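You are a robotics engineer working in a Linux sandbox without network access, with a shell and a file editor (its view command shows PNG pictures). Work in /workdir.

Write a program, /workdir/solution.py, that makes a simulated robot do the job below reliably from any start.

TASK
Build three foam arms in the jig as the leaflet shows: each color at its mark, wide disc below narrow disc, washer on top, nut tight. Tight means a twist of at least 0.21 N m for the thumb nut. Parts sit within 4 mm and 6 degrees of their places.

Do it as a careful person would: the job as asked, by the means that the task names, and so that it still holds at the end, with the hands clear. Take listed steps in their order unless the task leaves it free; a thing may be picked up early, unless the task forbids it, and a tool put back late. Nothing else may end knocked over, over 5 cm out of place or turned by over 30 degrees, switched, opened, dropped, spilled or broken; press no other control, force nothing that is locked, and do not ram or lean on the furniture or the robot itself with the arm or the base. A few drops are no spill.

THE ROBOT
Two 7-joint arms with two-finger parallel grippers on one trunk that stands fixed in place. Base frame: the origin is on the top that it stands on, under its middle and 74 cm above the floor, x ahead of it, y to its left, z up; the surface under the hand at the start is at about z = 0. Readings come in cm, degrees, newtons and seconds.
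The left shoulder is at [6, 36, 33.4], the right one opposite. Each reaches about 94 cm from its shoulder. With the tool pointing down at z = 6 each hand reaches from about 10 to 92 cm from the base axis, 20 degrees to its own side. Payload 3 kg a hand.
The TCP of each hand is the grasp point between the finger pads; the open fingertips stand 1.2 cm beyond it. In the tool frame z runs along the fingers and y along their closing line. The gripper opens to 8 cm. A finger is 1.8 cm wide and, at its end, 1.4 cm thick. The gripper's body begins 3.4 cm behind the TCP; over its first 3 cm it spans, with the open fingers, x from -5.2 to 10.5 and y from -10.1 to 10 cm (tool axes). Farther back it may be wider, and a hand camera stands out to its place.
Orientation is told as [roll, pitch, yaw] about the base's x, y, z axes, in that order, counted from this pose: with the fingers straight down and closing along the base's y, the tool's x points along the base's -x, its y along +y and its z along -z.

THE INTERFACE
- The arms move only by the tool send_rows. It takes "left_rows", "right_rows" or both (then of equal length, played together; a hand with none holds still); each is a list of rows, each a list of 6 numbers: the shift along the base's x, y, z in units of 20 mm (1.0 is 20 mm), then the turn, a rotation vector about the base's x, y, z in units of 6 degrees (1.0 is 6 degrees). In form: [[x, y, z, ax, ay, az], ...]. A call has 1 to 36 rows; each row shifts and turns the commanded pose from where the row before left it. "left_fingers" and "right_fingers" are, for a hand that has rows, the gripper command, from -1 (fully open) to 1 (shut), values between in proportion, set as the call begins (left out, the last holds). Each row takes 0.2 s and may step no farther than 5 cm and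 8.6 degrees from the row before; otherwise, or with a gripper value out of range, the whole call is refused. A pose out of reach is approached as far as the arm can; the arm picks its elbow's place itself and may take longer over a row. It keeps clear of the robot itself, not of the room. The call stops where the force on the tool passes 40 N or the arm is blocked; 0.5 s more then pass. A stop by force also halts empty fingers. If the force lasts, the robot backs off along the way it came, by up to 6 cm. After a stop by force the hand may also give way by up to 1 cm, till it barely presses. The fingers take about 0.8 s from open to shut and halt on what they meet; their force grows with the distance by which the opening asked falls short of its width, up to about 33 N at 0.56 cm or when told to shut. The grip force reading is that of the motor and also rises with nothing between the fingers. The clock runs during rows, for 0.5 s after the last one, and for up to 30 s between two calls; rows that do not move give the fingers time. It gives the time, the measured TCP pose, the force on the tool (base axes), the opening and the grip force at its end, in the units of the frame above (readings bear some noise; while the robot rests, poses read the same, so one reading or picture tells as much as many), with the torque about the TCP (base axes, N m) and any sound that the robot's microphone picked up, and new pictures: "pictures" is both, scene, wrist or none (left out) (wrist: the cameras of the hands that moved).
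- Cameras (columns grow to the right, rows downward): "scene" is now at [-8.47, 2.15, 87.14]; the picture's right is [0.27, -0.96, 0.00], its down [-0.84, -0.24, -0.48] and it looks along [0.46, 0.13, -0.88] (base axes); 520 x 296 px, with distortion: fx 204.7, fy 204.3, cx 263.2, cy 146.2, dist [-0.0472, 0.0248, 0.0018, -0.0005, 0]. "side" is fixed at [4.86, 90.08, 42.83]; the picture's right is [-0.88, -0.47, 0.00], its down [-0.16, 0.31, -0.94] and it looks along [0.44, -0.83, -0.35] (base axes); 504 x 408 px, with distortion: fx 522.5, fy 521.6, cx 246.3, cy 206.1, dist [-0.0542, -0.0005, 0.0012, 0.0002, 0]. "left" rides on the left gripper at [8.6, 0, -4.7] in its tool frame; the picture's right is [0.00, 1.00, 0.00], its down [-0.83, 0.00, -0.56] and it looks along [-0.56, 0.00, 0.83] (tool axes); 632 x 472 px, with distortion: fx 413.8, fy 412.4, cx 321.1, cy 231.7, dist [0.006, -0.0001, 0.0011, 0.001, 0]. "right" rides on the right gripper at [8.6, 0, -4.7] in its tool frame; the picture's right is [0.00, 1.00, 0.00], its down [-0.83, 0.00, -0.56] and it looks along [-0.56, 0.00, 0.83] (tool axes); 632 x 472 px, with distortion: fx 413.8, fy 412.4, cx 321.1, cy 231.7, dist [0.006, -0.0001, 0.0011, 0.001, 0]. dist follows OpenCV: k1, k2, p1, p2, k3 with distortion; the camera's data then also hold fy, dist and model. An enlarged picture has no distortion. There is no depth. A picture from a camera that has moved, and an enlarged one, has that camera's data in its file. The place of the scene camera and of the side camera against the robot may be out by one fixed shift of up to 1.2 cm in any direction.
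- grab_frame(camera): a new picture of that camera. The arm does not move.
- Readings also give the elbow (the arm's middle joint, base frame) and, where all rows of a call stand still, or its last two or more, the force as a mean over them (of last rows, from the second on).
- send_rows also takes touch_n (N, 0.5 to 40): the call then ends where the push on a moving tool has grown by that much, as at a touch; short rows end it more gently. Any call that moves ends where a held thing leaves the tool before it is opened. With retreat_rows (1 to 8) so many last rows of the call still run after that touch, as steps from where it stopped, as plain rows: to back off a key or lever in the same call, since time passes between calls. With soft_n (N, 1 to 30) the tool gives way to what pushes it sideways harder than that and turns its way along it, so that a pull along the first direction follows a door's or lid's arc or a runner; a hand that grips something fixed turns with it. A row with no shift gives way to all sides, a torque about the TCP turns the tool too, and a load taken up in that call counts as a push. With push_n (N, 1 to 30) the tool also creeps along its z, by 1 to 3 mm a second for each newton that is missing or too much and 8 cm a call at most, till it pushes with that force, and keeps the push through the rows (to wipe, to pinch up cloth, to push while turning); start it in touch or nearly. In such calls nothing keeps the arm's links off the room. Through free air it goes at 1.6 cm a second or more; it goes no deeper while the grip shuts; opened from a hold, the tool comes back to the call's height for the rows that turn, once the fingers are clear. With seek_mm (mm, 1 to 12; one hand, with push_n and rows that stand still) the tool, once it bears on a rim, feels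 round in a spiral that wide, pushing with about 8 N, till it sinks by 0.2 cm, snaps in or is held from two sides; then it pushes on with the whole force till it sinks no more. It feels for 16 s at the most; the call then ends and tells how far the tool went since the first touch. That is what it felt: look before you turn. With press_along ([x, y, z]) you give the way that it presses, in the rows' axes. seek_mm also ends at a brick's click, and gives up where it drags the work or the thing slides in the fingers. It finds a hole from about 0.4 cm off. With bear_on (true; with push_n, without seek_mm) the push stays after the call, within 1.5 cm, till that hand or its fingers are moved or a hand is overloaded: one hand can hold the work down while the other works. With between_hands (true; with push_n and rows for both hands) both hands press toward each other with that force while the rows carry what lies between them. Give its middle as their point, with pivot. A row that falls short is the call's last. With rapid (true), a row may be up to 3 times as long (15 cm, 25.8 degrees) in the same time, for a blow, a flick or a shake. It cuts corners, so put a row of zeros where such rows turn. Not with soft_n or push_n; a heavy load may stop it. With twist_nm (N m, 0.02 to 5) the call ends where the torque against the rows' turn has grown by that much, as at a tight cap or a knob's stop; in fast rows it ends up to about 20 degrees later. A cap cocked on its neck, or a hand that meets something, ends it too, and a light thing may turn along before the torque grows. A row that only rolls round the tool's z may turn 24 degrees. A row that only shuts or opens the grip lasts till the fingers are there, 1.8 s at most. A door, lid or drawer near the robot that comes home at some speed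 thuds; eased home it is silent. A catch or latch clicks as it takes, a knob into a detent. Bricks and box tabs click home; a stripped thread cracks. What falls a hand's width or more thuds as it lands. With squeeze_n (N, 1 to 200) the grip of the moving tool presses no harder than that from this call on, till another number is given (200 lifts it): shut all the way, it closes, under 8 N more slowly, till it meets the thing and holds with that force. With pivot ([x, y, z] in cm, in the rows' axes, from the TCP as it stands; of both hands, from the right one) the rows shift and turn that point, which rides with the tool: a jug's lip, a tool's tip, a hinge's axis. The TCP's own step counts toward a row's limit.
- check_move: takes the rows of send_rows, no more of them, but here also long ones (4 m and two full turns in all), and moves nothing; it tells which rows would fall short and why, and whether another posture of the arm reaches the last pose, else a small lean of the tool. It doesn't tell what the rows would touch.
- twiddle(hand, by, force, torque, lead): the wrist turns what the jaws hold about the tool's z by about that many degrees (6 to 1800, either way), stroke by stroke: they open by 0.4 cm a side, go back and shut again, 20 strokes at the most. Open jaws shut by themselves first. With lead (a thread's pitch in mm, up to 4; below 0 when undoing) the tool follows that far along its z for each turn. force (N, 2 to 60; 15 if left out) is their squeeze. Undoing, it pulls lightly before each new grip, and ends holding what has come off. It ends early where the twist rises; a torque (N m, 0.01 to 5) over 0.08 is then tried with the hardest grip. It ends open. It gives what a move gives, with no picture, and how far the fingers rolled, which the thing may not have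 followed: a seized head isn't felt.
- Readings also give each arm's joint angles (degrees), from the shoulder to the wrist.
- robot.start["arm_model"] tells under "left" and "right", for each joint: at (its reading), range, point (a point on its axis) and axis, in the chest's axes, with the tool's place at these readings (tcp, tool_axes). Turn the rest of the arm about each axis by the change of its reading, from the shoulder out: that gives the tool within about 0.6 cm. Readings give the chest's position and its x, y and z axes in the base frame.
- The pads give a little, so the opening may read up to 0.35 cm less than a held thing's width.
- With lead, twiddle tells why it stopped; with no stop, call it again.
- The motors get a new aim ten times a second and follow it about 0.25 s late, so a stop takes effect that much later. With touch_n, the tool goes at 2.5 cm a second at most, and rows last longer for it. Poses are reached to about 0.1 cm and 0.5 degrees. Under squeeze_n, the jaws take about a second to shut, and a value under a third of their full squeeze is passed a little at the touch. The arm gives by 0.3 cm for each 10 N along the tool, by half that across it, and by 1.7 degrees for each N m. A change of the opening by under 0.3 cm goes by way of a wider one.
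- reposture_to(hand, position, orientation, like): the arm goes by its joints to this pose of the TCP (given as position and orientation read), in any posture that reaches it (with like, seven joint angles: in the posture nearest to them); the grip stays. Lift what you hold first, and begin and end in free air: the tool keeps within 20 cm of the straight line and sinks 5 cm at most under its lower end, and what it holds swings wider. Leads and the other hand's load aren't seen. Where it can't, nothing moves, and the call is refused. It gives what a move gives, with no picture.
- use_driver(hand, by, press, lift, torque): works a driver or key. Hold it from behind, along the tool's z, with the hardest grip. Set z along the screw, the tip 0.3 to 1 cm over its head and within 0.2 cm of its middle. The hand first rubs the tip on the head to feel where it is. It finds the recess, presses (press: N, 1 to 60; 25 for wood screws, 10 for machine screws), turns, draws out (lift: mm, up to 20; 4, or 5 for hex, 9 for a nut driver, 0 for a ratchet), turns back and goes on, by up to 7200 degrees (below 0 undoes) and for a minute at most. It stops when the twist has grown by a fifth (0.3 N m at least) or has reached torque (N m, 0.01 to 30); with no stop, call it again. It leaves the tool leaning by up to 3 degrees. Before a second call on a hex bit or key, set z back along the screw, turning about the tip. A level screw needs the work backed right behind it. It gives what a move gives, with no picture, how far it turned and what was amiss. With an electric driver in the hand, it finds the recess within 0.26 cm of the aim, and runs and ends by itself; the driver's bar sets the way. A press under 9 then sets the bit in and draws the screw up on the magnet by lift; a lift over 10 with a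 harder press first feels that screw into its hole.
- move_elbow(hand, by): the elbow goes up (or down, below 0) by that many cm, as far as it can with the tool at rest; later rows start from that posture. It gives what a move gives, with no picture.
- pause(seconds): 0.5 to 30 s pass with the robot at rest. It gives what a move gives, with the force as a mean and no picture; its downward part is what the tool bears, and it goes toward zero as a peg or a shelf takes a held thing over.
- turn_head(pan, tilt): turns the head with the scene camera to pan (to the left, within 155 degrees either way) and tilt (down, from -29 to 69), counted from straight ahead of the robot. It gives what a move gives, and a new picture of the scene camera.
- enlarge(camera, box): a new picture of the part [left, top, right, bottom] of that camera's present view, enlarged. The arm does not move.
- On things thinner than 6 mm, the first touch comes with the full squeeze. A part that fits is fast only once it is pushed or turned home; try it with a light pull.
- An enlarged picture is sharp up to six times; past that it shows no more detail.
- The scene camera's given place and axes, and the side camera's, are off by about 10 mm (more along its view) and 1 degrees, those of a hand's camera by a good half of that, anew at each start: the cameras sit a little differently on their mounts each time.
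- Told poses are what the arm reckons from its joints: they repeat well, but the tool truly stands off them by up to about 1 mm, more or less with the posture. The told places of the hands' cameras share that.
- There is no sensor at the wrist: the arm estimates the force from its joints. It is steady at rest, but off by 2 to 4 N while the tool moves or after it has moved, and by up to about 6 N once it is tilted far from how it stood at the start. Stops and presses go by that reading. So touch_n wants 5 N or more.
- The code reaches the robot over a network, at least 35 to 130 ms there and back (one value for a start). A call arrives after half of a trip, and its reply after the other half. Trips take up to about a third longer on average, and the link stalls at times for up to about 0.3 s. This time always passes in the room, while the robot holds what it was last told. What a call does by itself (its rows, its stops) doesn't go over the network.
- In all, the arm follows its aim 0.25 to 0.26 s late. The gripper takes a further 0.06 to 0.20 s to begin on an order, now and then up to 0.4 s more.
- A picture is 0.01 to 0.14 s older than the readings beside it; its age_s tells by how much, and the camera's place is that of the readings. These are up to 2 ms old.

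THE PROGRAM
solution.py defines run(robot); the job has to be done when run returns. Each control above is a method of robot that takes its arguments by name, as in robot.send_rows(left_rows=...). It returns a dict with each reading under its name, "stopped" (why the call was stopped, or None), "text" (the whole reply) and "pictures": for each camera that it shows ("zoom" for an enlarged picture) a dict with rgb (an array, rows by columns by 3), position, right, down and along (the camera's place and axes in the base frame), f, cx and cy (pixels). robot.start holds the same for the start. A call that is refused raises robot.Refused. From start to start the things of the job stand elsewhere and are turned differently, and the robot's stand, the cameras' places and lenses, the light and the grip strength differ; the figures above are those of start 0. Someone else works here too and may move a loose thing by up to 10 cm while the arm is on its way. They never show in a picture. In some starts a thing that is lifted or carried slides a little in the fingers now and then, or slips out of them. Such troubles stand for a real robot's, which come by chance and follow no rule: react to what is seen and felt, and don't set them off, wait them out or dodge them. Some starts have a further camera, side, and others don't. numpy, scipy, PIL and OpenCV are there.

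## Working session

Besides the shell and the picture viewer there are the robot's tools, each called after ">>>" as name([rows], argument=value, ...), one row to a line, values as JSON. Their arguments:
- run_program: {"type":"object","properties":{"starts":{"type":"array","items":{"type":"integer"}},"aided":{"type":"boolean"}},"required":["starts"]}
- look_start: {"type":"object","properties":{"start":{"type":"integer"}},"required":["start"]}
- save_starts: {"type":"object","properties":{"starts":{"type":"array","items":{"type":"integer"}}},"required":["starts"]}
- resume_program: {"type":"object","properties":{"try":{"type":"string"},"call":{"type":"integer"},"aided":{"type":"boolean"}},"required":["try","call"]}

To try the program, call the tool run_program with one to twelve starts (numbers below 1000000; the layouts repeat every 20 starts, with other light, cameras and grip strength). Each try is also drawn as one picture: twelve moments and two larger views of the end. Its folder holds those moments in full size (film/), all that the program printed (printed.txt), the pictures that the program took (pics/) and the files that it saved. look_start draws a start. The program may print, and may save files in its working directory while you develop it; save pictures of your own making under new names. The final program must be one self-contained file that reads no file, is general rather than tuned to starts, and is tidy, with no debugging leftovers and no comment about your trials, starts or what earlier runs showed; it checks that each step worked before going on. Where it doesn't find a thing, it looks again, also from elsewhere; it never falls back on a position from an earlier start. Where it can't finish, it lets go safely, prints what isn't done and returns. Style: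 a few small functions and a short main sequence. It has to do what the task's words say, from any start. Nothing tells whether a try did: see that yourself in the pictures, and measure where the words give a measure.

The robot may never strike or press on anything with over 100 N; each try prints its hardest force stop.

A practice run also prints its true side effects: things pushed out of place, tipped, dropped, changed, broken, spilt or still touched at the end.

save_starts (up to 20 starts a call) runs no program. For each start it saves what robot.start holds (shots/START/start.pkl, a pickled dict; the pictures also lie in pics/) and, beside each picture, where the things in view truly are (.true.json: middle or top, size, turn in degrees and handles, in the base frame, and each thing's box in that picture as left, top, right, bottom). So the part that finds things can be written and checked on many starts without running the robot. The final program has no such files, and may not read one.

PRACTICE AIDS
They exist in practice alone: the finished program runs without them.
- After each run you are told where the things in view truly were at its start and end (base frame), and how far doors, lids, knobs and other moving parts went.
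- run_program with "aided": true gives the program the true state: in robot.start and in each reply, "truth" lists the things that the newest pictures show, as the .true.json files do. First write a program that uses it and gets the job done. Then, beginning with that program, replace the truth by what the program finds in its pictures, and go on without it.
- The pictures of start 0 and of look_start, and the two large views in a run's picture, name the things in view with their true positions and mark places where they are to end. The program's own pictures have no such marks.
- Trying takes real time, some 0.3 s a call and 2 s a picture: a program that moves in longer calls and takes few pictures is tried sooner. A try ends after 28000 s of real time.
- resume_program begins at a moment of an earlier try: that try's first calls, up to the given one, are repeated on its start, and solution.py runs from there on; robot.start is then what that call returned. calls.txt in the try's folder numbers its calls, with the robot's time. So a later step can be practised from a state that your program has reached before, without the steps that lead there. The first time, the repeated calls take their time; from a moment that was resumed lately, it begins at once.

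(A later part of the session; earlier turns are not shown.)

>>> run_program(starts=[102,120,121,122,123,124,125,126,127,130,137,142])

```text
start 102: the program ran to its end; ended at 984 s after 697 calls; force stops 0; side effects: none; picture: runs/033_start102/film.png
truly, at the start (base frame, cm): arm spindle middle [19.0, 25.0, 3.6], turned 89.0 degrees; wide green foam disc middle [23.0, -38.4, 1.3], turned 67.0 degrees; narrow green foam disc middle [43.4, -16.2, 2.5], turned 151.0 degrees; thick washer middle [41.9, 33.4, 1.6], turned -75.0 degrees; arm spindle middle [25.5, 25.0, 3.6], turned 89.0 degrees; wide blue foam disc middle [32.7, -21.8, 2.5], turned -172.0 degrees; narrow blue foam disc middle [42.5, -26.8, 2.5], turned -132.0 degrees; thick washer middle [38.0, 26.6, 1.6], turned 14.0 degrees; arm spindle middle [32.0, 25.0, 3.6], turned 89.0 degrees; wide pink foam disc middle [28.2, -30.9, 2.5], turned -4.0 degrees; narrow pink foam disc middle [23.0, -19.9, 2.5], turned -14.0 degrees; thick washer middle [42.1, 10.0, 1.6], turned 4.0 degrees; thumb nut middle [19.0, 7.5, 1.9], turned -90.0 degrees; thumb nut middle [16.8, 2.0, 1.9], turned 54.0 degrees; thumb nut middle [19.8, -12.3, 1.9], turned 21.0 degrees; foam arm leaflet middle [58.2, 2.3, 13.3], turned -91.0 degrees
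truly, at the end (base frame, cm): arm spindle middle [31.0, -9.0, 10.0], turned 87.0 degrees; wide green foam disc middle [31.0, 9.0, 12.1], turned 122.0 degrees; narrow green foam disc middle [31.0, 9.1, 14.6], turned 145.0 degrees; thick washer middle [31.0, 9.0, 16.3], turned -155.0 degrees; arm spindle middle [31.0, 0.0, 10.0], turned 87.0 degrees; wide blue foam disc middle [31.0, 0.0, 12.1], turned 149.0 degrees; narrow blue foam disc middle [31.0, 0.0, 14.6], turned -61.0 degrees; thick washer middle [31.0, -9.0, 16.3], turned 9.0 degrees; arm spindle middle [31.0, 9.0, 10.0], turned 87.0 degrees; wide pink foam disc middle [31.0, -9.0, 12.1], turned 35.0 degrees; narrow pink foam disc middle [31.0, -9.0, 14.6], turned -21.0 degrees; thick washer middle [31.0, 0.0, 16.3], turned -97.0 degrees; thumb nut middle [31.0, 9.0, 17.4], turned 63.0 degrees; thumb nut middle [31.0, -9.0, 17.4], turned 81.0 degrees; thumb nut middle [31.0, 0.0, 17.4], turned 21.0 degrees
At 172 s: the spindle lay badly in the fingers.
At 652 s: the nut lay badly in the fingers.
At 832 s: the nut lay badly in the fingers.

start 120: the program ran to its end; ended at 782 s after 547 calls; force stops 0; side effects: none; picture: runs/033_start120/film.png
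truly, at the start (base frame, cm): arm spindle middle [24.0, 35.0, 3.6], turned 89.0 degrees; wide green foam disc middle [27.2, -22.8, 2.5], turned 94.0 degrees; narrow green foam disc middle [44.0, -12.2, 2.5], turned 88.0 degrees; thick washer middle [55.0, 42.7, 0.4], turned -134.0 degrees; arm spindle middle [30.5, 35.0, 3.6], turned 89.0 degrees; wide blue foam disc middle [35.0, -9.5, 2.5], turned -90.0 degrees; narrow blue foam disc middle [49.1, -26.7, 1.9], turned -4.0 degrees; thick washer middle [46.9, 30.7, 1.6], turned 31.0 degrees; arm spindle middle [37.0, 35.0, 3.6], turned 89.0 degrees; wide pink foam disc middle [34.0, -23.4, 2.5], turned 92.0 degrees; narrow pink foam disc middle [28.7, -8.6, 2.5], turned -164.0 degrees; thick washer middle [49.0, 25.7, 1.6], turned 178.0 degrees; thumb nut middle [26.2, 22.2, 1.9], turned -73.0 degrees; thumb nut middle [27.3, 4.2, 1.9], turned -32.0 degrees; thumb nut middle [22.4, -0.3, 1.9], turned -176.0 degrees; foam arm leaflet middle [63.0, 10.0, 13.3], turned -90.0 degrees
truly, at the end (base frame, cm): arm spindle middle [36.0, 1.0, 10.0], turned 87.0 degrees; wide green foam disc middle [36.0, 19.0, 12.1], turned -168.0 degrees; narrow green foam disc middle [36.1, 19.0, 14.6], turned 112.0 degrees; thick washer middle [36.0, 10.0, 16.3], turned -154.0 degrees; arm spindle middle [36.0, 19.0, 10.0], turned 87.0 degrees; wide blue foam disc middle [36.0, 10.0, 12.1], turned -81.0 degrees; narrow blue foam disc middle [36.0, 10.0, 14.6], turned 50.0 degrees; thick washer middle [36.0, 19.0, 16.3], turned -20.0 degrees; arm spindle middle [36.0, 10.0, 10.0], turned 87.0 degrees; wide pink foam disc middle [36.0, 1.0, 12.1], turned 68.0 degrees; narrow pink foam disc middle [36.0, 1.0, 14.6], turned 172.0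 degrees; thick washer middle [36.0, 1.0, 16.3], turned 34.0 degrees; thumb nut middle [36.0, 10.0, 17.4], turned 121.0 degrees; thumb nut middle [36.0, 19.0, 17.4], turned 170.0 degrees; thumb nut middle [36.0, 1.0, 17.4], turned -88.0 degrees

start 121: the program ran to its end; ended at 880 s after 584 calls; force stops 0; side effects: none; picture: runs/033_start121/film.png
truly, at the start (base frame, cm): arm spindle middle [24.0, 30.0, 3.6], turned 89.0 degrees; wide green foam disc middle [23.1, -26.0, 2.5], turned -35.0 degrees; narrow green foam disc middle [45.0, -14.5, 2.5], turned -90.0 degrees; thick washer middle [49.2, 34.1, 1.6], turned -16.0 degrees; arm spindle middle [30.5, 30.0, 3.6], turned 89.0 degrees; wide blue foam disc middle [36.2, -13.4, 2.5], turned 73.0 degrees; narrow blue foam disc middle [40.5, -32.9, 1.3], turned -31.0 degrees; thick washer middle [45.5, 28.4, 1.6], turned -90.0 degrees; arm spindle middle [37.0, 30.0, 3.6], turned 89.0 degrees; wide pink foam disc middle [35.0, -24.0, 2.5], turned -90.0 degrees; narrow pink foam disc middle [25.9, -17.8, 2.5], turned 8.0 degrees; thick washer middle [46.9, 13.8, 1.6], turned 155.0 degrees; thumb nut middle [21.9, 10.7, 1.9], turned -166.0 degrees; thumb nut middle [24.0, 5.0, 1.9], turned -90.0 degrees; thumb nut middle [23.7, -9.1, 1.9], turned -106.0 degrees; foam arm leaflet middle [63.2, 5.7, 13.3], turned -89.0 degrees
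truly, at the end (base frame, cm): arm spindle middle [36.0, -4.0, 10.0], turned 88.0 degrees; wide green foam disc middle [36.0, 14.1, 12.1], turned -49.0 degrees; narrow green foam disc middle [36.0, 14.0, 14.6], turned -33.0 degrees; thick washer middle [36.0, 14.0, 16.3], turned -20.0 degrees; arm spindle middle [36.0, 5.0, 10.0], turned 87.0 degrees; wide blue foam disc middle [36.0, 5.0, 12.1], turned 84.0 degrees; narrow blue foam disc middle [36.0, 5.0, 14.6], turned -94.0 degrees; thick washer middle [36.1, 5.0, 16.3], turned -96.0 degrees; arm spindle middle [36.0, 14.0, 10.0], turned 87.0 degrees; wide pink foam disc middle [36.0, -4.0, 12.1], turned -64.0 degrees; narrow pink foam disc middle [36.0, -4.0, 14.6], turned 35.0 degrees; thick washer middle [36.0, -4.0, 16.3], turned 119.0 degrees; thumb nut middle [36.0, -4.0, 17.4], turned 2.0 degrees; thumb nut middle [36.0, 5.0, 17.4], turned -31.0 degrees; thumb nut middle [36.0, 14.0, 17.4], turned 40.0 degrees
At 376 s: the washer is no longer where it was.

start 122: the program ran to its end; ended at 1077 s after 704 calls; force stops 0; side effects: none; picture: runs/033_start122/film.png
truly, at the start (base frame, cm): arm spindle middle [19.0, 25.0, 3.6], turned 89.0 degrees; wide green foam disc middle [23.0, -38.4, 1.3], turned 67.0 degrees; narrow green foam disc middle [43.4, -16.2, 2.5], turned 151.0 degrees; thick washer middle [41.9, 33.4, 1.6], turned -75.0 degrees; arm spindle middle [25.5, 25.0, 3.6], turned 89.0 degrees; wide blue foam disc middle [32.7, -21.8, 2.5], turned -172.0 degrees; narrow blue foam disc middle [42.5, -26.8, 2.5], turned -132.0 degrees; thick washer middle [38.0, 26.6, 1.6], turned 14.0 degrees; arm spindle middle [32.0, 25.0, 3.6], turned 89.0 degrees;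 wide pink foam disc middle [28.2, -30.9, 2.5], turned -4.0 degrees; narrow pink foam disc middle [23.0, -19.9, 2.5], turned -14.0 degrees; thick washer middle [42.1, 10.0, 1.6], turned 4.0 degrees; thumb nut middle [19.0, 7.5, 1.9], turned -90.0 degrees; thumb nut middle [16.8, 2.0, 1.9], turned 54.0 degrees; thumb nut middle [19.8, -12.3, 1.9], turned 21.0 degrees; foam arm leaflet middle [58.2, 2.3, 13.3], turned -91.0 degrees
truly, at the end (base frame, cm): arm spindle middle [31.0, -9.0, 10.0], turned 87.0 degrees; wide green foam disc middle [31.0, 9.0, 12.1], turned 122.0 degrees; narrow green foam disc middle [31.0, 9.0, 14.6], turned 175.0 degrees; thick washer middle [31.0, 9.0, 16.3], turned -113.0 degrees; arm spindle middle [31.0, 0.0, 10.0], turned 87.0 degrees; wide blue foam disc middle [31.0, -0.1, 12.1], turned -132.0 degrees; narrow blue foam disc middle [31.0, 0.0, 14.6], turned -121.0 degrees; thick washer middle [31.0, -9.0, 16.3], turned 12.0 degrees; arm spindle middle [31.0, 9.0, 10.0], turned 87.0 degrees; wide pink foam disc middle [31.0, -9.0, 12.1], turned -23.0 degrees; narrow pink foam disc middle [31.0, -9.0, 14.6], turned -18.0 degrees; thick washer middle [31.0, 0.0, 16.3], turned 35.0 degrees; thumb nut middle [31.0, 9.0, 17.4], turned -89.0 degrees; thumb nut middle [31.0, -9.0, 17.4], turned 77.0 degrees; thumb nut middle [31.0, 0.0, 17.4], turned 21.0 degrees
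At 186 s: the spindle lay badly in the fingers.
At 703 s: the nut lay badly in the fingers.
At 892 s: the nut lay badly in the fingers.

start 123: the program ran to its end; ended at 825 s after 552 calls; force stops 0; side effects: none; picture: runs/033_start123/film.png
truly, at the start (base frame, cm): arm spindle middle [24.0, 25.0, 3.6], turned 89.0 degrees; wide green foam disc middle [23.9, -32.0, 2.5], turned -112.0 degrees; narrow green foam disc middle [47.5, -22.2, 2.5], turned -136.0 degrees; thick washer middle [48.7, 24.7, 1.6], turned -127.0 degrees; arm spindle middle [30.5, 25.0, 3.6], turned 89.0 degrees; wide blue foam disc middle [31.9, -17.5, 2.5], turned -90.0 degrees; narrow blue foam disc middle [46.3, -37.0, 1.8], turned 152.0 degrees; thick washer middle [42.2, 23.0, 1.6], turned 123.0 degrees; arm spindle middle [37.0, 25.0, 3.6], turned 89.0 degrees; wide pink foam disc middle [34.8, -36.9, 1.9], turned -88.0 degrees; narrow pink foam disc middle [23.1, -19.8, 2.5], turned -76.0 degrees; thick washer middle [49.5, 14.9, 1.6], turned 17.0 degrees; thumb nut middle [23.5, 10.6, 1.9], turned 71.0 degrees; thumb nut middle [26.4, 5.3, 1.9], turned 97.0 degrees; thumb nut middle [27.3, -7.1, 1.9], turned 134.0 degrees; foam arm leaflet middle [63.7, -2.0, 13.3], turned -90.0 degrees
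truly, at the end (base frame, cm): arm spindle middle [36.0, -9.0, 10.0], turned 87.0 degrees; wide green foam disc middle [36.1, 9.0, 12.1], turned -118.0 degrees; narrow green foam disc middle [36.0, 9.1, 14.6], turned -137.0 degrees; thick washer middle [36.0, 9.0, 16.3], turned 179.0 degrees; arm spindle middle [36.0, 0.0, 10.0], turned 87.0 degrees; wide blue foam disc middle [36.0, 0.0, 12.1], turned -80.0 degrees; narrow blue foam disc middle [36.1, 0.0, 14.6], turned -167.0 degrees; thick washer middle [36.0, 0.0, 16.3], turned 57.0 degrees; arm spindle middle [36.0, 9.0, 10.0], turned 87.0 degrees; wide pink foam disc middle [35.9, -9.0, 12.1], turned -40.0 degrees; narrow pink foam disc middle [36.0, -9.0, 14.6], turned -96.0 degrees; thick washer middle [36.0, -9.0, 16.3], turned -91.0 degrees; thumb nut middle [36.0, -9.0, 17.4], turned 149.0 degrees; thumb nut middle [36.0, 9.0, 17.4], turned 128.0 degrees; thumb nut middle [36.0, 0.0, 17.4], turned 154.0 degrees

start 124: the program ran to its end; ended at 875 s after 579 calls; force stops 0; side effects: none; picture: runs/033_start124/film.png
truly, at the start (base frame, cm): arm spindle middle [19.0, 25.0, 3.6], turned 89.0 degrees; wide green foam disc middle [23.3, -38.0, 1.3], turned -113.0 degrees; narrow green foam disc middle [39.4, -11.3, 2.5], turned -45.0 degrees; thick washer middle [44.8, 31.4, 1.6], turned 155.0 degrees; arm spindle middle [25.5, 25.0, 3.6], turned 89.0 degrees; wide blue foam disc middle [31.5, -17.8, 2.5], turned -99.0 degrees; narrow blue foam disc middle [43.2, -27.2, 2.5], turned -63.0 degrees; thick washer middle [43.3, 22.7, 1.6], turned 150.0 degrees; arm spindle middle [32.0, 25.0, 3.6], turned 89.0 degrees; wide pink foam disc middle [34.9, -29.0, 2.5],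 turned -110.0 degrees; narrow pink foam disc middle [23.0, -19.7, 2.5], turned 146.0 degrees; thick washer middle [44.6, 15.2, 1.6], turned -69.0 degrees; thumb nut middle [19.0, 7.5, 1.9], turned -90.0 degrees; thumb nut middle [19.0, 0.0, 1.9], turned -90.0 degrees; thumb nut middle [17.9, -5.1, 1.9], turned -100.0 degrees; foam arm leaflet middle [58.0, 0.0, 13.3], turned -90.0 degrees
truly, at the end (base frame, cm): arm spindle middle [31.0, 0.0, 10.0], turned 87.0 degrees; wide green foam disc middle [31.0, 9.1, 12.1], turned -57.0 degrees; narrow green foam disc middle [31.0, 9.0, 14.6], turned -80.0 degrees; thick washer middle [31.0, 9.0, 16.3], turned 76.0 degrees; arm spindle middle [31.0, 9.0, 10.0], turned 87.0 degrees; wide blue foam disc middle [30.9, 0.1, 12.1], turned -119.0 degrees; narrow blue foam disc middle [30.9, 0.0, 14.6], turned -112.0 degrees; thick washer middle [31.0, 0.0, 16.3], turned 146.0 degrees; arm spindle middle [31.0, -9.0, 10.0], turned 87.0 degrees; wide pink foam disc middle [31.0, -9.0, 12.1], turned -100.0 degrees; narrow pink foam disc middle [31.0, -9.0, 14.6], turned -172.0 degrees; thick washer middle [31.0, -9.1, 16.3], turned -132.0 degrees; thumb nut middle [31.0, 0.0, 17.4], turned -28.0 degrees; thumb nut middle [31.0, -9.0, 17.4], turned -132.0 degrees; thumb nut middle [31.0, 9.0, 17.4], turned 20.0 degrees
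At 697 s: the nut lay badly in the fingers.

start 125: the program ran to its end; ended at 818 s after 554 calls; force stops 0; side effects: none; picture: runs/033_start125/film.png
truly, at the start (base frame, cm): arm spindle middle [24.0, 30.0, 3.6], turned 89.0 degrees; wide green foam disc middle [30.1, -23.9, 2.5], turned 177.0 degrees; narrow green foam disc middle [49.4, -17.6, 2.5], turned -97.0 degrees; thick washer middle [51.5, 35.9, 1.6], turned -66.0 degrees; arm spindle middle [30.5, 30.0, 3.6], turned 89.0 degrees; wide blue foam disc middle [37.0, -14.3, 2.5], turned -176.0 degrees; narrow blue foam disc middle [49.3, -31.9, 1.9], turned -82.0 degrees; thick washer middle [43.4, 32.2, 1.6], turned 2.0 degrees; arm spindle middle [37.0, 30.0, 3.6], turned 89.0 degrees; wide pink foam disc middle [35.8, -32.7, 1.3], turned -35.0 degrees; narrow pink foam disc middle [29.6, -16.2, 2.5], turned -169.0 degrees; thick washer middle [48.4, 23.5, 1.6], turned -29.0 degrees; thumb nut middle [26.8, 12.1, 1.9], turned 120.0 degrees; thumb nut middle [22.1, 5.5, 1.9], turned -90.0 degrees; thumb nut middle [26.5, 1.1, 1.9], turned 108.0 degrees; foam arm leaflet middle [63.4, 4.8, 13.3], turned -89.0 degrees
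truly, at the end (base frame, cm): arm spindle middle [36.0, -4.0, 10.0], turned 87.0 degrees; wide green foam disc middle [35.9, 14.0, 12.1], turned 158.0 degrees; narrow green foam disc middle [36.0, 14.0, 14.6], turned -145.0 degrees; thick washer middle [36.0, 14.0, 16.3], turned -130.0 degrees; arm spindle middle [36.0, 5.0, 10.0], turned 87.0 degrees; wide blue foam disc middle [36.0, 5.0, 12.1], turned 166.0 degrees; narrow blue foam disc middle [36.0, 5.0, 14.6], turned 5.0 degrees; thick washer middle [36.0, 5.0, 16.3], turned -16.0 degrees; arm spindle middle [36.0, 14.0, 10.0], turned 88.0 degrees; wide pink foam disc middle [36.0, -4.0, 12.1], turned 7.0 degrees; narrow pink foam disc middle [36.1, -4.0, 14.6], turned -173.0 degrees; thick washer middle [36.1, -4.0, 16.3], turned -35.0 degrees; thumb nut middle [36.0, 5.0, 17.4], turned -45.0 degrees; thumb nut middle [36.0, -4.0, 17.4], turned 107.0 degrees; thumb nut middle [36.0, 14.0, 17.4], turned 149.0 degrees

start 126: the program ran to its end; ended at 891 s after 623 calls; force stops 0; side effects: none; picture: runs/033_start126/film.png
truly, at the start (base frame, cm): arm spindle middle [24.0, 30.0, 3.6], turned 89.0 degrees; wide green foam disc middle [24.2, -24.7, 2.5], turned -123.0 degrees; narrow green foam disc middle [44.0, -15.0, 2.5], turned -173.0 degrees; thick washer middle [45.2, 37.8, 1.6], turned 170.0 degrees; arm spindle middle [30.5, 30.0, 3.6], turned 89.0 degrees; wide blue foam disc middle [36.0, -15.6, 2.5], turned 77.0 degrees; narrow blue foam disc middle [48.8, -28.6, 2.5], turned -49.0 degrees; thick washer middle [49.2, 21.9, 1.6], turned 2.0 degrees; arm spindle middle [37.0, 30.0, 3.6], turned 89.0 degrees; wide pink foam disc middle [33.0, -30.8, 2.2],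 turned -4.0 degrees; narrow pink foam disc middle [21.5, -9.3, 2.5], turned 47.0 degrees; thick washer middle [49.2, 16.9, 1.6], turned 178.0 degrees; thumb nut middle [21.5, 9.9, 1.9], turned -122.0 degrees; thumb nut middle [26.7, 7.1, 1.9], turned -36.0 degrees; thumb nut middle [26.8, -0.8, 1.9], turned 34.0 degrees; foam arm leaflet middle [63.4, 9.5, 13.3], turned -89.0 degrees
truly, at the end (base frame, cm): arm spindle middle [36.0, -4.0, 10.0], turned 87.0 degrees; wide green foam disc middle [36.0, 14.0, 12.1], turned -28.0 degrees; narrow green foam disc middle [36.0, 14.0, 14.6], turned -178.0 degrees; thick washer middle [35.9, 14.1, 16.3], turned 152.0 degrees; arm spindle middle [36.0, 5.0, 10.0], turned 87.0 degrees; wide blue foam disc middle [36.1, 5.0, 12.1], turned 87.0 degrees; narrow blue foam disc middle [36.1, 5.0, 14.6], turned 21.0 degrees; thick washer middle [36.0, 5.1, 16.3], turned -61.0 degrees; arm spindle middle [36.0, 14.0, 10.0], turned 87.0 degrees; wide pink foam disc middle [36.0, -4.1, 12.1], turned -55.0 degrees; narrow pink foam disc middle [36.0, -4.0, 14.6], turned -34.0 degrees; thick washer middle [36.0, -4.0, 16.3], turned 68.0 degrees; thumb nut middle [36.0, -4.0, 17.4], turned -148.0 degrees; thumb nut middle [36.0, 5.0, 17.4], turned -39.0 degrees; thumb nut middle [36.0, 14.0, 17.4], turned 75.0 degrees
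At 200 s: the wide green disc slipped out of the fingers.

start 127: the program ran to its end; ended at 821 s after 606 calls; force stops 0; side effects: none; picture: runs/033_start127/film.png
truly, at the start (base frame, cm): arm spindle middle [24.0, 30.0, 3.6], turned 89.0 degrees; wide green foam disc middle [21.3, -21.9, 2.5], turned 47.0 degrees; narrow green foam disc middle [44.0, -15.8, 2.5], turned 87.0 degrees; thick washer middle [44.3, 38.8, 1.6], turned 83.0 degrees; arm spindle middle [30.5, 30.0, 3.6], turned 89.0 degrees; wide blue foam disc middle [35.0, -14.5, 2.5], turned -90.0 degrees; narrow blue foam disc middle [43.7, -28.9, 2.5], turned 33.0 degrees; thick washer middle [49.1, 29.0, 1.6], turned 3.0 degrees; arm spindle middle [37.0, 30.0, 3.6], turned 89.0 degrees; wide pink foam disc middle [33.7, -27.2, 2.5], turned -76.0 degrees; narrow pink foam disc middle [21.7, -8.1, 2.5], turned 20.0 degrees; thick washer middle [42.9, 24.2, 1.6], turned -172.0 degrees; thumb nut middle [27.8, 8.7, 1.9], turned -176.0 degrees; thumb nut middle [23.0, 7.1, 1.9], turned 14.0 degrees; thumb nut middle [25.2, 0.9, 1.9], turned -92.0 degrees; foam arm leaflet middle [63.6, 3.9, 13.3], turned -91.0 degrees
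truly, at the end (base frame, cm): arm spindle middle [36.0, -4.0, 10.0], turned 87.0 degrees; wide green foam disc middle [36.0, 14.0, 12.1], turned 39.0 degrees; narrow green foam disc middle [36.0, 14.0, 14.6], turned 159.0 degrees; thick washer middle [35.9, 5.0, 16.3], turned -3.0 degrees; arm spindle middle [36.0, 5.0, 10.0], turned 87.0 degrees; wide blue foam disc middle [36.0, 4.9, 12.1], turned -68.0 degrees; narrow blue foam disc middle [35.9, 4.9, 14.6], turned -15.0 degrees; thick washer middle [36.0, 14.0, 16.3], turned -47.0 degrees; arm spindle middle [36.0, 14.0, 10.0], turned 87.0 degrees; wide pink foam disc middle [36.0, -4.0, 12.1], turned -80.0 degrees; narrow pink foam disc middle [35.9, -4.0, 14.6], turned 30.0 degrees; thick washer middle [35.9, -4.0, 16.3], turned 95.0 degrees; thumb nut middle [36.0, -4.0, 17.4], turned 10.0 degrees; thumb nut middle [36.0, 5.0, 17.4], turned -136.0 degrees; thumb nut middle [36.0, 14.0, 17.4], turned -30.0 degrees
At 272 s: the narrow green disc slipped out of the fingers.
At 323 s: the narrow blue disc is no longer where it was.

start 130: the program ran to its end; ended at 994 s after 675 calls; force stops 0; side effects: none; picture: runs/033_start130/film.png
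truly, at the start (base frame, cm): arm spindle middle [19.0, 25.0, 3.6], turned 89.0 degrees; wide green foam disc middle [22.5, -29.9, 2.5], turned 100.0 degrees; narrow green foam disc middle [40.7, -16.0, 2.5], turned -175.0 degrees; thick washer middle [38.4, 35.4, 1.4], turned 143.0 degrees; arm spindle middle [25.5, 25.0, 3.6], turned 89.0 degrees; wide blue foam disc middle [34.1, -20.0, 2.5], turned 3.0 degrees; narrow blue foam disc middle [46.2, -32.5, 2.5], turned -88.0 degrees; thick washer middle [38.8, 19.5, 1.6], turned 31.0 degrees; arm spindle middle [32.0, 25.0, 3.6], turned 89.0 degrees; wide pink foam disc middle [33.4, -33.8, 2.5], turned -72.0 degrees; narrow pink foam disc middle [20.7, -15.4, 2.5], turned -176.0 degrees; thick washer middle [38.1, 10.4, 1.6], turned -23.0 degrees; thumb nut middle [19.0, 7.5, 1.9], turned -90.0 degrees; thumb nut middle [21.5, 2.4, 1.9], turned -27.0 degrees; thumb nut middle [21.5, -8.4, 1.9], turned 147.0 degrees; foam arm leaflet middle [58.0, 0.0, 13.3], turned -90.0 degrees
truly, at the end (base frame, cm): arm spindle middle [31.0, -9.0, 10.0], turned 87.0 degrees; wide green foam disc middle [31.0, 9.0, 12.1], turned 94.0 degrees; narrow green foam disc middle [31.0, 9.0, 14.6], turned -107.0 degrees; thick washer middle [31.1, 0.0, 16.3], turned -47.0 degrees; arm spindle middle [31.0, 0.0, 10.0], turned 87.0 degrees; wide blue foam disc middle [31.1, 0.0, 12.1], turned 25.0 degrees; narrow blue foam disc middle [31.1, 0.0, 14.6], turned -95.0 degrees; thick washer middle [31.0, 9.0, 16.3], turned -17.0 degrees; arm spindle middle [31.0, 9.0, 10.0], turned 87.0 degrees; wide pink foam disc middle [31.0, -8.9, 12.1], turned -107.0 degrees; narrow pink foam disc middle [31.0, -8.9, 14.6], turned -121.0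 degrees; thick washer middle [30.9, -9.0, 16.3], turned -43.0 degrees; thumb nut middle [31.0, -9.0, 17.4], turned -43.0 degrees; thumb nut middle [31.0, 9.0, 17.4], turned 6.0 degrees; thumb nut middle [31.0, 0.0, 17.4], turned 174.0 degrees
At 186 s: the spindle lay badly in the fingers.

start 137: the program ran to its end; ended at 887 s after 599 calls; force stops 0; side effects: none; picture: runs/033_start137/film.png
truly, at the start (base frame, cm): arm spindle middle [24.0, 40.0, 3.6], turned 89.0 degrees; wide green foam disc middle [22.5, -21.2, 2.1], turned -165.0 degrees; narrow green foam disc middle [44.1, 1.1, 2.5], turned -156.0 degrees; thick washer middle [43.3, 44.0, 1.6], turned 20.0 degrees; arm spindle middle [30.5, 40.0, 3.6], turned 89.0 degrees; wide blue foam disc middle [35.0, -4.5, 2.5], turned -90.0 degrees; narrow blue foam disc middle [51.3, -13.3, 2.5], turned 19.0 degrees; thick washer middle [47.1, 36.7, 1.6], turned 26.0 degrees; arm spindle middle [37.0, 40.0, 3.6], turned 89.0 degrees; wide pink foam disc middle [33.6, -19.9, 2.5], turned -19.0 degrees; narrow pink foam disc middle [23.4, -7.3, 2.5], turned 110.0 degrees; thick washer middle [45.5, 31.8, 1.6], turned -90.0 degrees; thumb nut middle [22.1, 25.9, 1.9], turned 40.0 degrees; thumb nut middle [24.0, 15.0, 1.9], turned -90.0 degrees; thumb nut middle [24.0, 7.5, 1.9], turned -90.0 degrees; foam arm leaflet middle [63.0, 15.0, 13.3], turned -90.0 degrees
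truly, at the end (base frame, cm): arm spindle middle [36.0, 6.0, 10.0], turned 87.0 degrees; wide green foam disc middle [36.0, 24.0, 12.1], turned 133.0 degrees; narrow green foam disc middle [36.0, 24.0, 14.6], turned -116.0 degrees; thick washer middle [35.9, 15.0, 16.3], turned -75.0 degrees; arm spindle middle [36.0, 15.0, 10.0], turned 87.0 degrees; wide blue foam disc middle [35.9, 15.0, 12.1], turned -80.0 degrees; narrow blue foam disc middle [35.9, 15.0, 14.6], turned 15.0 degrees; thick washer middle [36.0, 6.0, 16.3], turned -9.0 degrees; arm spindle middle [36.0, 24.0, 10.0], turned 87.0 degrees; wide pink foam disc middle [35.9, 6.1, 12.1], turned -9.0 degrees; narrow pink foam disc middle [35.9, 6.0, 14.6], turned 105.0 degrees; thick washer middle [36.0, 24.1, 16.3], turned -84.0 degrees; thumb nut middle [36.0, 15.0, 17.4], turned 117.0 degrees; thumb nut middle [36.0, 6.0, 17.4], turned 32.0 degrees; thumb nut middle [36.0, 24.0, 17.4], turned 78.0 degrees
At 108 s: reposture_to was refused: it found no way there; nothing moved.
At 176 s: reposture_to was refused: it found no way there; nothing moved.
At 604 s: the nut is no longer where it was.

start 142: the program ran to its end; ended at 989 s after 708 calls; force stops 0; side effects: none; picture: runs/033_start142/film.png
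truly, at the start (base frame, cm): arm spindle middle [19.0, 25.0, 3.6], turned 89.0 degrees; wide green foam disc middle [23.0, -38.4, 1.3], turned 67.0 degrees; narrow green foam disc middle [43.4, -16.2, 2.5], turned 151.0 degrees; thick washer middle [41.9, 33.4, 1.6], turned -75.0 degrees; arm spindle middle [25.5, 25.0, 3.6], turned 89.0 degrees; wide blue foam disc middle [32.7, -21.8, 2.5], turned -172.0 degrees; narrow blue foam disc middle [42.5, -26.8, 2.5], turned -132.0 degrees; thick washer middle [38.0, 26.6, 1.6], turned 14.0 degrees; arm spindle middle [32.0, 25.0, 3.6], turned 89.0 degrees; wide pink foam disc middle [28.2, -30.9, 2.5], turned -4.0 degrees; narrow pink foam disc middle [23.0, -19.9, 2.5], turned -14.0 degrees; thick washer middle [42.1, 10.0, 1.6], turned 4.0 degrees; thumb nut middle [19.0, 7.5, 1.9], turned -90.0 degrees; thumb nut middle [16.8, 2.0, 1.9], turned 54.0 degrees; thumb nut middle [19.8, -12.3, 1.9], turned 21.0 degrees; foam arm leaflet middle [58.2, 2.3, 13.3], turned -91.0 degrees
truly, at the end (base frame, cm): arm spindle middle [31.0, -9.0, 10.0], turned 87.0 degrees; wide green foam disc middle [31.1, 9.0, 12.1], turned 123.0 degrees; narrow green foam disc middle [31.1, 9.0, 14.6], turned 177.0 degrees; thick washer middle [31.0, 9.1, 16.3], turned -173.0 degrees; arm spindle middle [31.0, 0.0, 10.0], turned 88.0 degrees; wide blue foam disc middle [31.0, 0.0, 12.1], turned -175.0 degrees; narrow blue foam disc middle [31.0, 0.0, 14.6], turned -151.0 degrees; thick washer middle [31.0, -8.9, 16.3], turned -5.0 degrees; arm spindle middle [31.0, 9.0, 10.0], turned 87.0 degrees; wide pink foam disc middle [31.0, -9.0, 12.1], turned -39.0 degrees; narrow pink foam disc middle [31.0, -9.0, 14.6], turned -17.0 degrees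; thick washer middle [31.0, 0.0, 16.3], turned -55.0 degrees; thumb nut middle [31.0, 9.0, 17.4], turned 38.0 degrees; thumb nut middle [31.0, -9.0, 17.4], turned -5.0 degrees; thumb nut middle [31.0, 0.0, 17.4], turned 20.0 degrees
At 178 s: the spindle lay badly in the fingers.
At 665 s: the nut lay badly in the fingers.
At 832 s: the nut slipped out of the fingers.
```

```bash
cd /workdir
python3 - <<'EOF'
import glob,cv2,numpy as np
T=[]; num=lambda p:int(p.split('/')[-1].split('_')[0])
for s in (102,120,121,122,123,124,125,126,127,130,137,142):
    f=sorted(glob.glob(f'runs/033_start{s}/pics/*.png'),key=num)[-1]
    a=cv2.resize(cv2.imread(f),(260,194)); e=cv2.imread(sorted(glob.glob(f'runs/033_start{s}/film/*.png'))[-1])
    h,w=e.shape[:2]; e=cv2.resize(e[int(.25*h):int(.72*h),int(.36*w):int(.72*w)],(260,194),interpolation=cv2.INTER_CUBIC)
    t=np.uint8(np.clip(np.hstack([a,e])*1.3,0,255)); cv2.putText(t,str(s),(4,18),0,.6,(0,255,255),2); T.append(t)
cv2.imwrite('/tmp/m.png',np.vstack([np.hstack(T[i:i+3]) for i in range(0,12,3)]))
F=sorted(glob.glob('runs/033_start142/pics/*.png'),key=num)[-18:]; T=[]
for f in F:
    t=np.uint8(np.clip(cv2.resize(cv2.imread(f),(260,194))*1.5,0,255)); cv2.putText(t,f.split('/')[-1][:-4],(4,18),0,.55,(0,255,255),2); T.append(t)
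cv2.imwrite('/tmp/m2.png',np.vstack([np.hstack(T[i:i+6]) for i in range(0,18,6)]))
EOF
```

```text
(no output)
```

View /tmp/m.png

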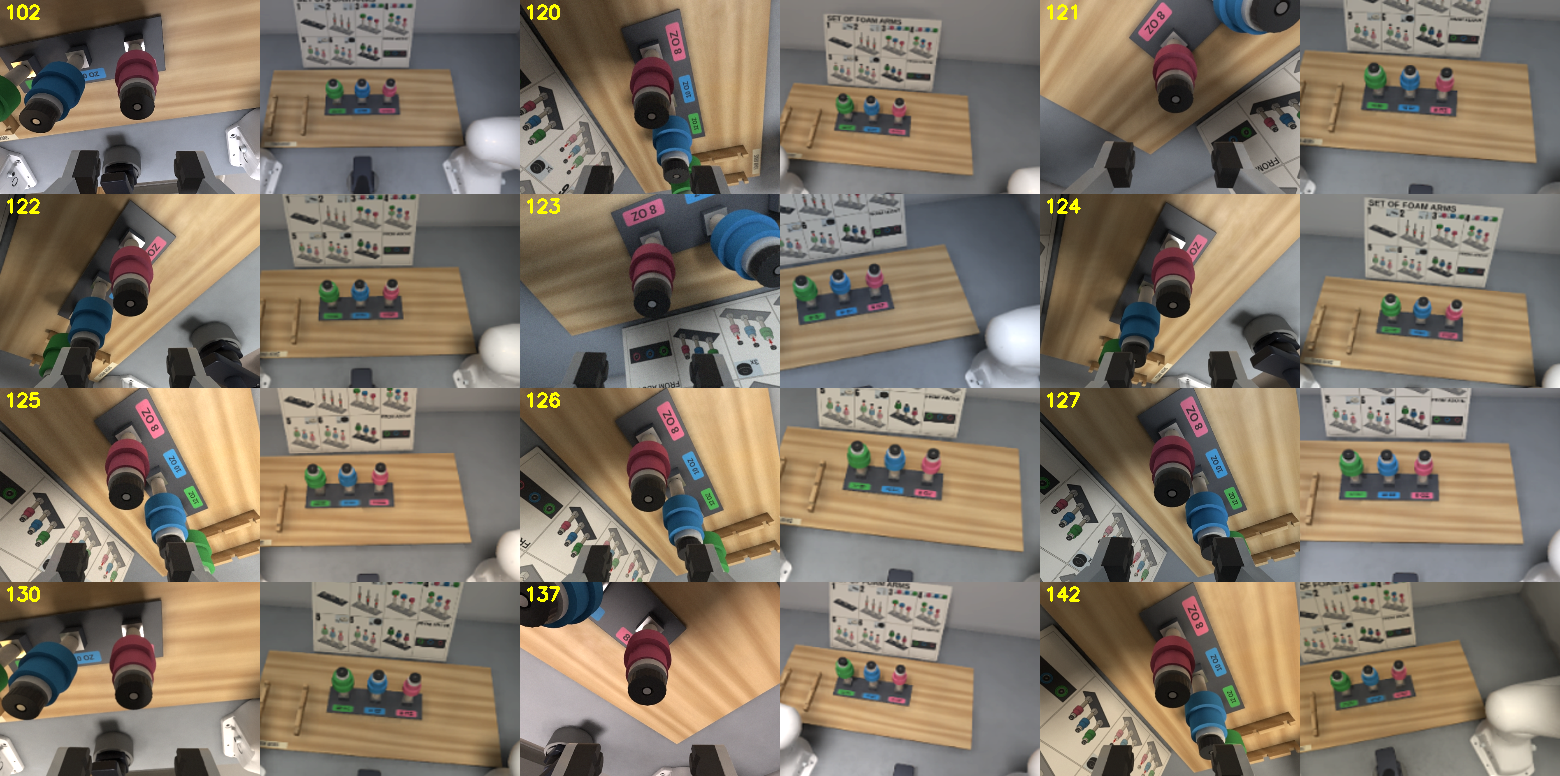

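View /tmp/m2.png

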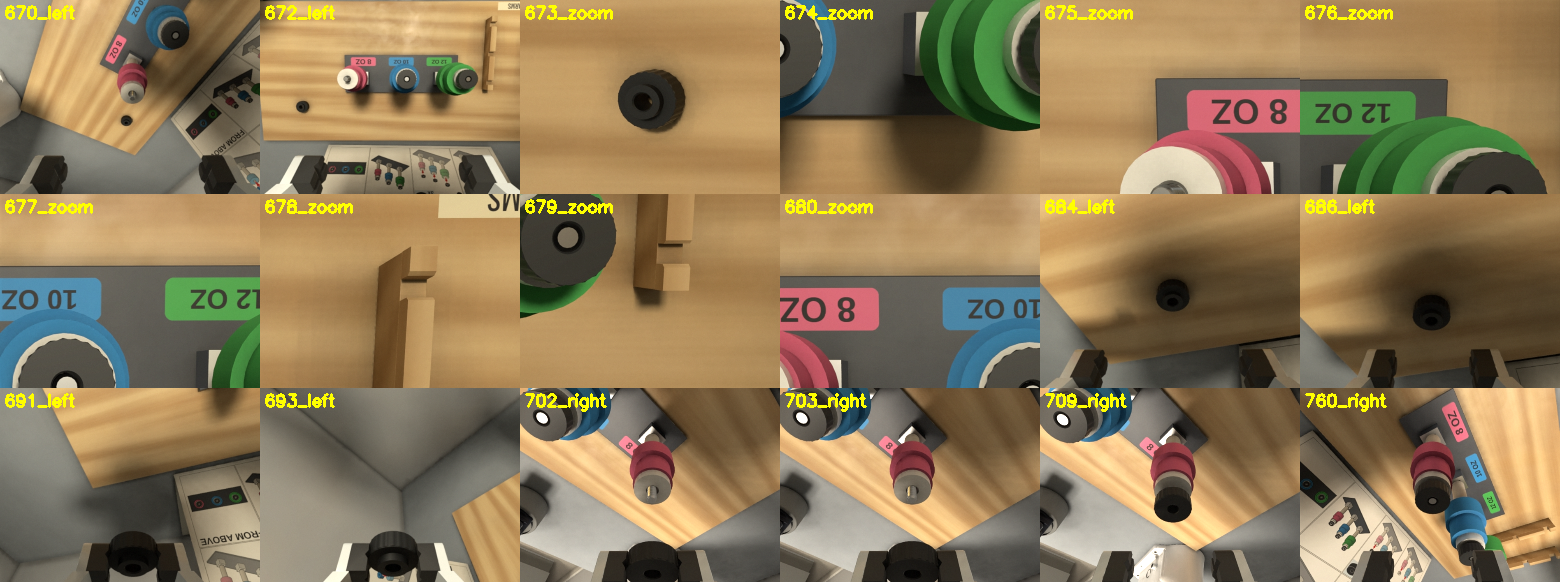

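```bash
cd /workdir && cmp solution.py runs/033_start142/solution.py && cmp solution.py keep/solution_032.py && echo "solution.py is the tested file"; for k in "slipped out" "lay badly" "no longer where" "refused" "Not done"; do echo "$k: $(grep -l "$k" runs/03[23]_start*/printed.txt | wc -l) tries"; done
```

```text
solution.py is the tested file
slipped out: 3 tries
lay badly: 7 tries
no longer where: 5 tries
refused: 2 tries
Not done: 0 tries
```

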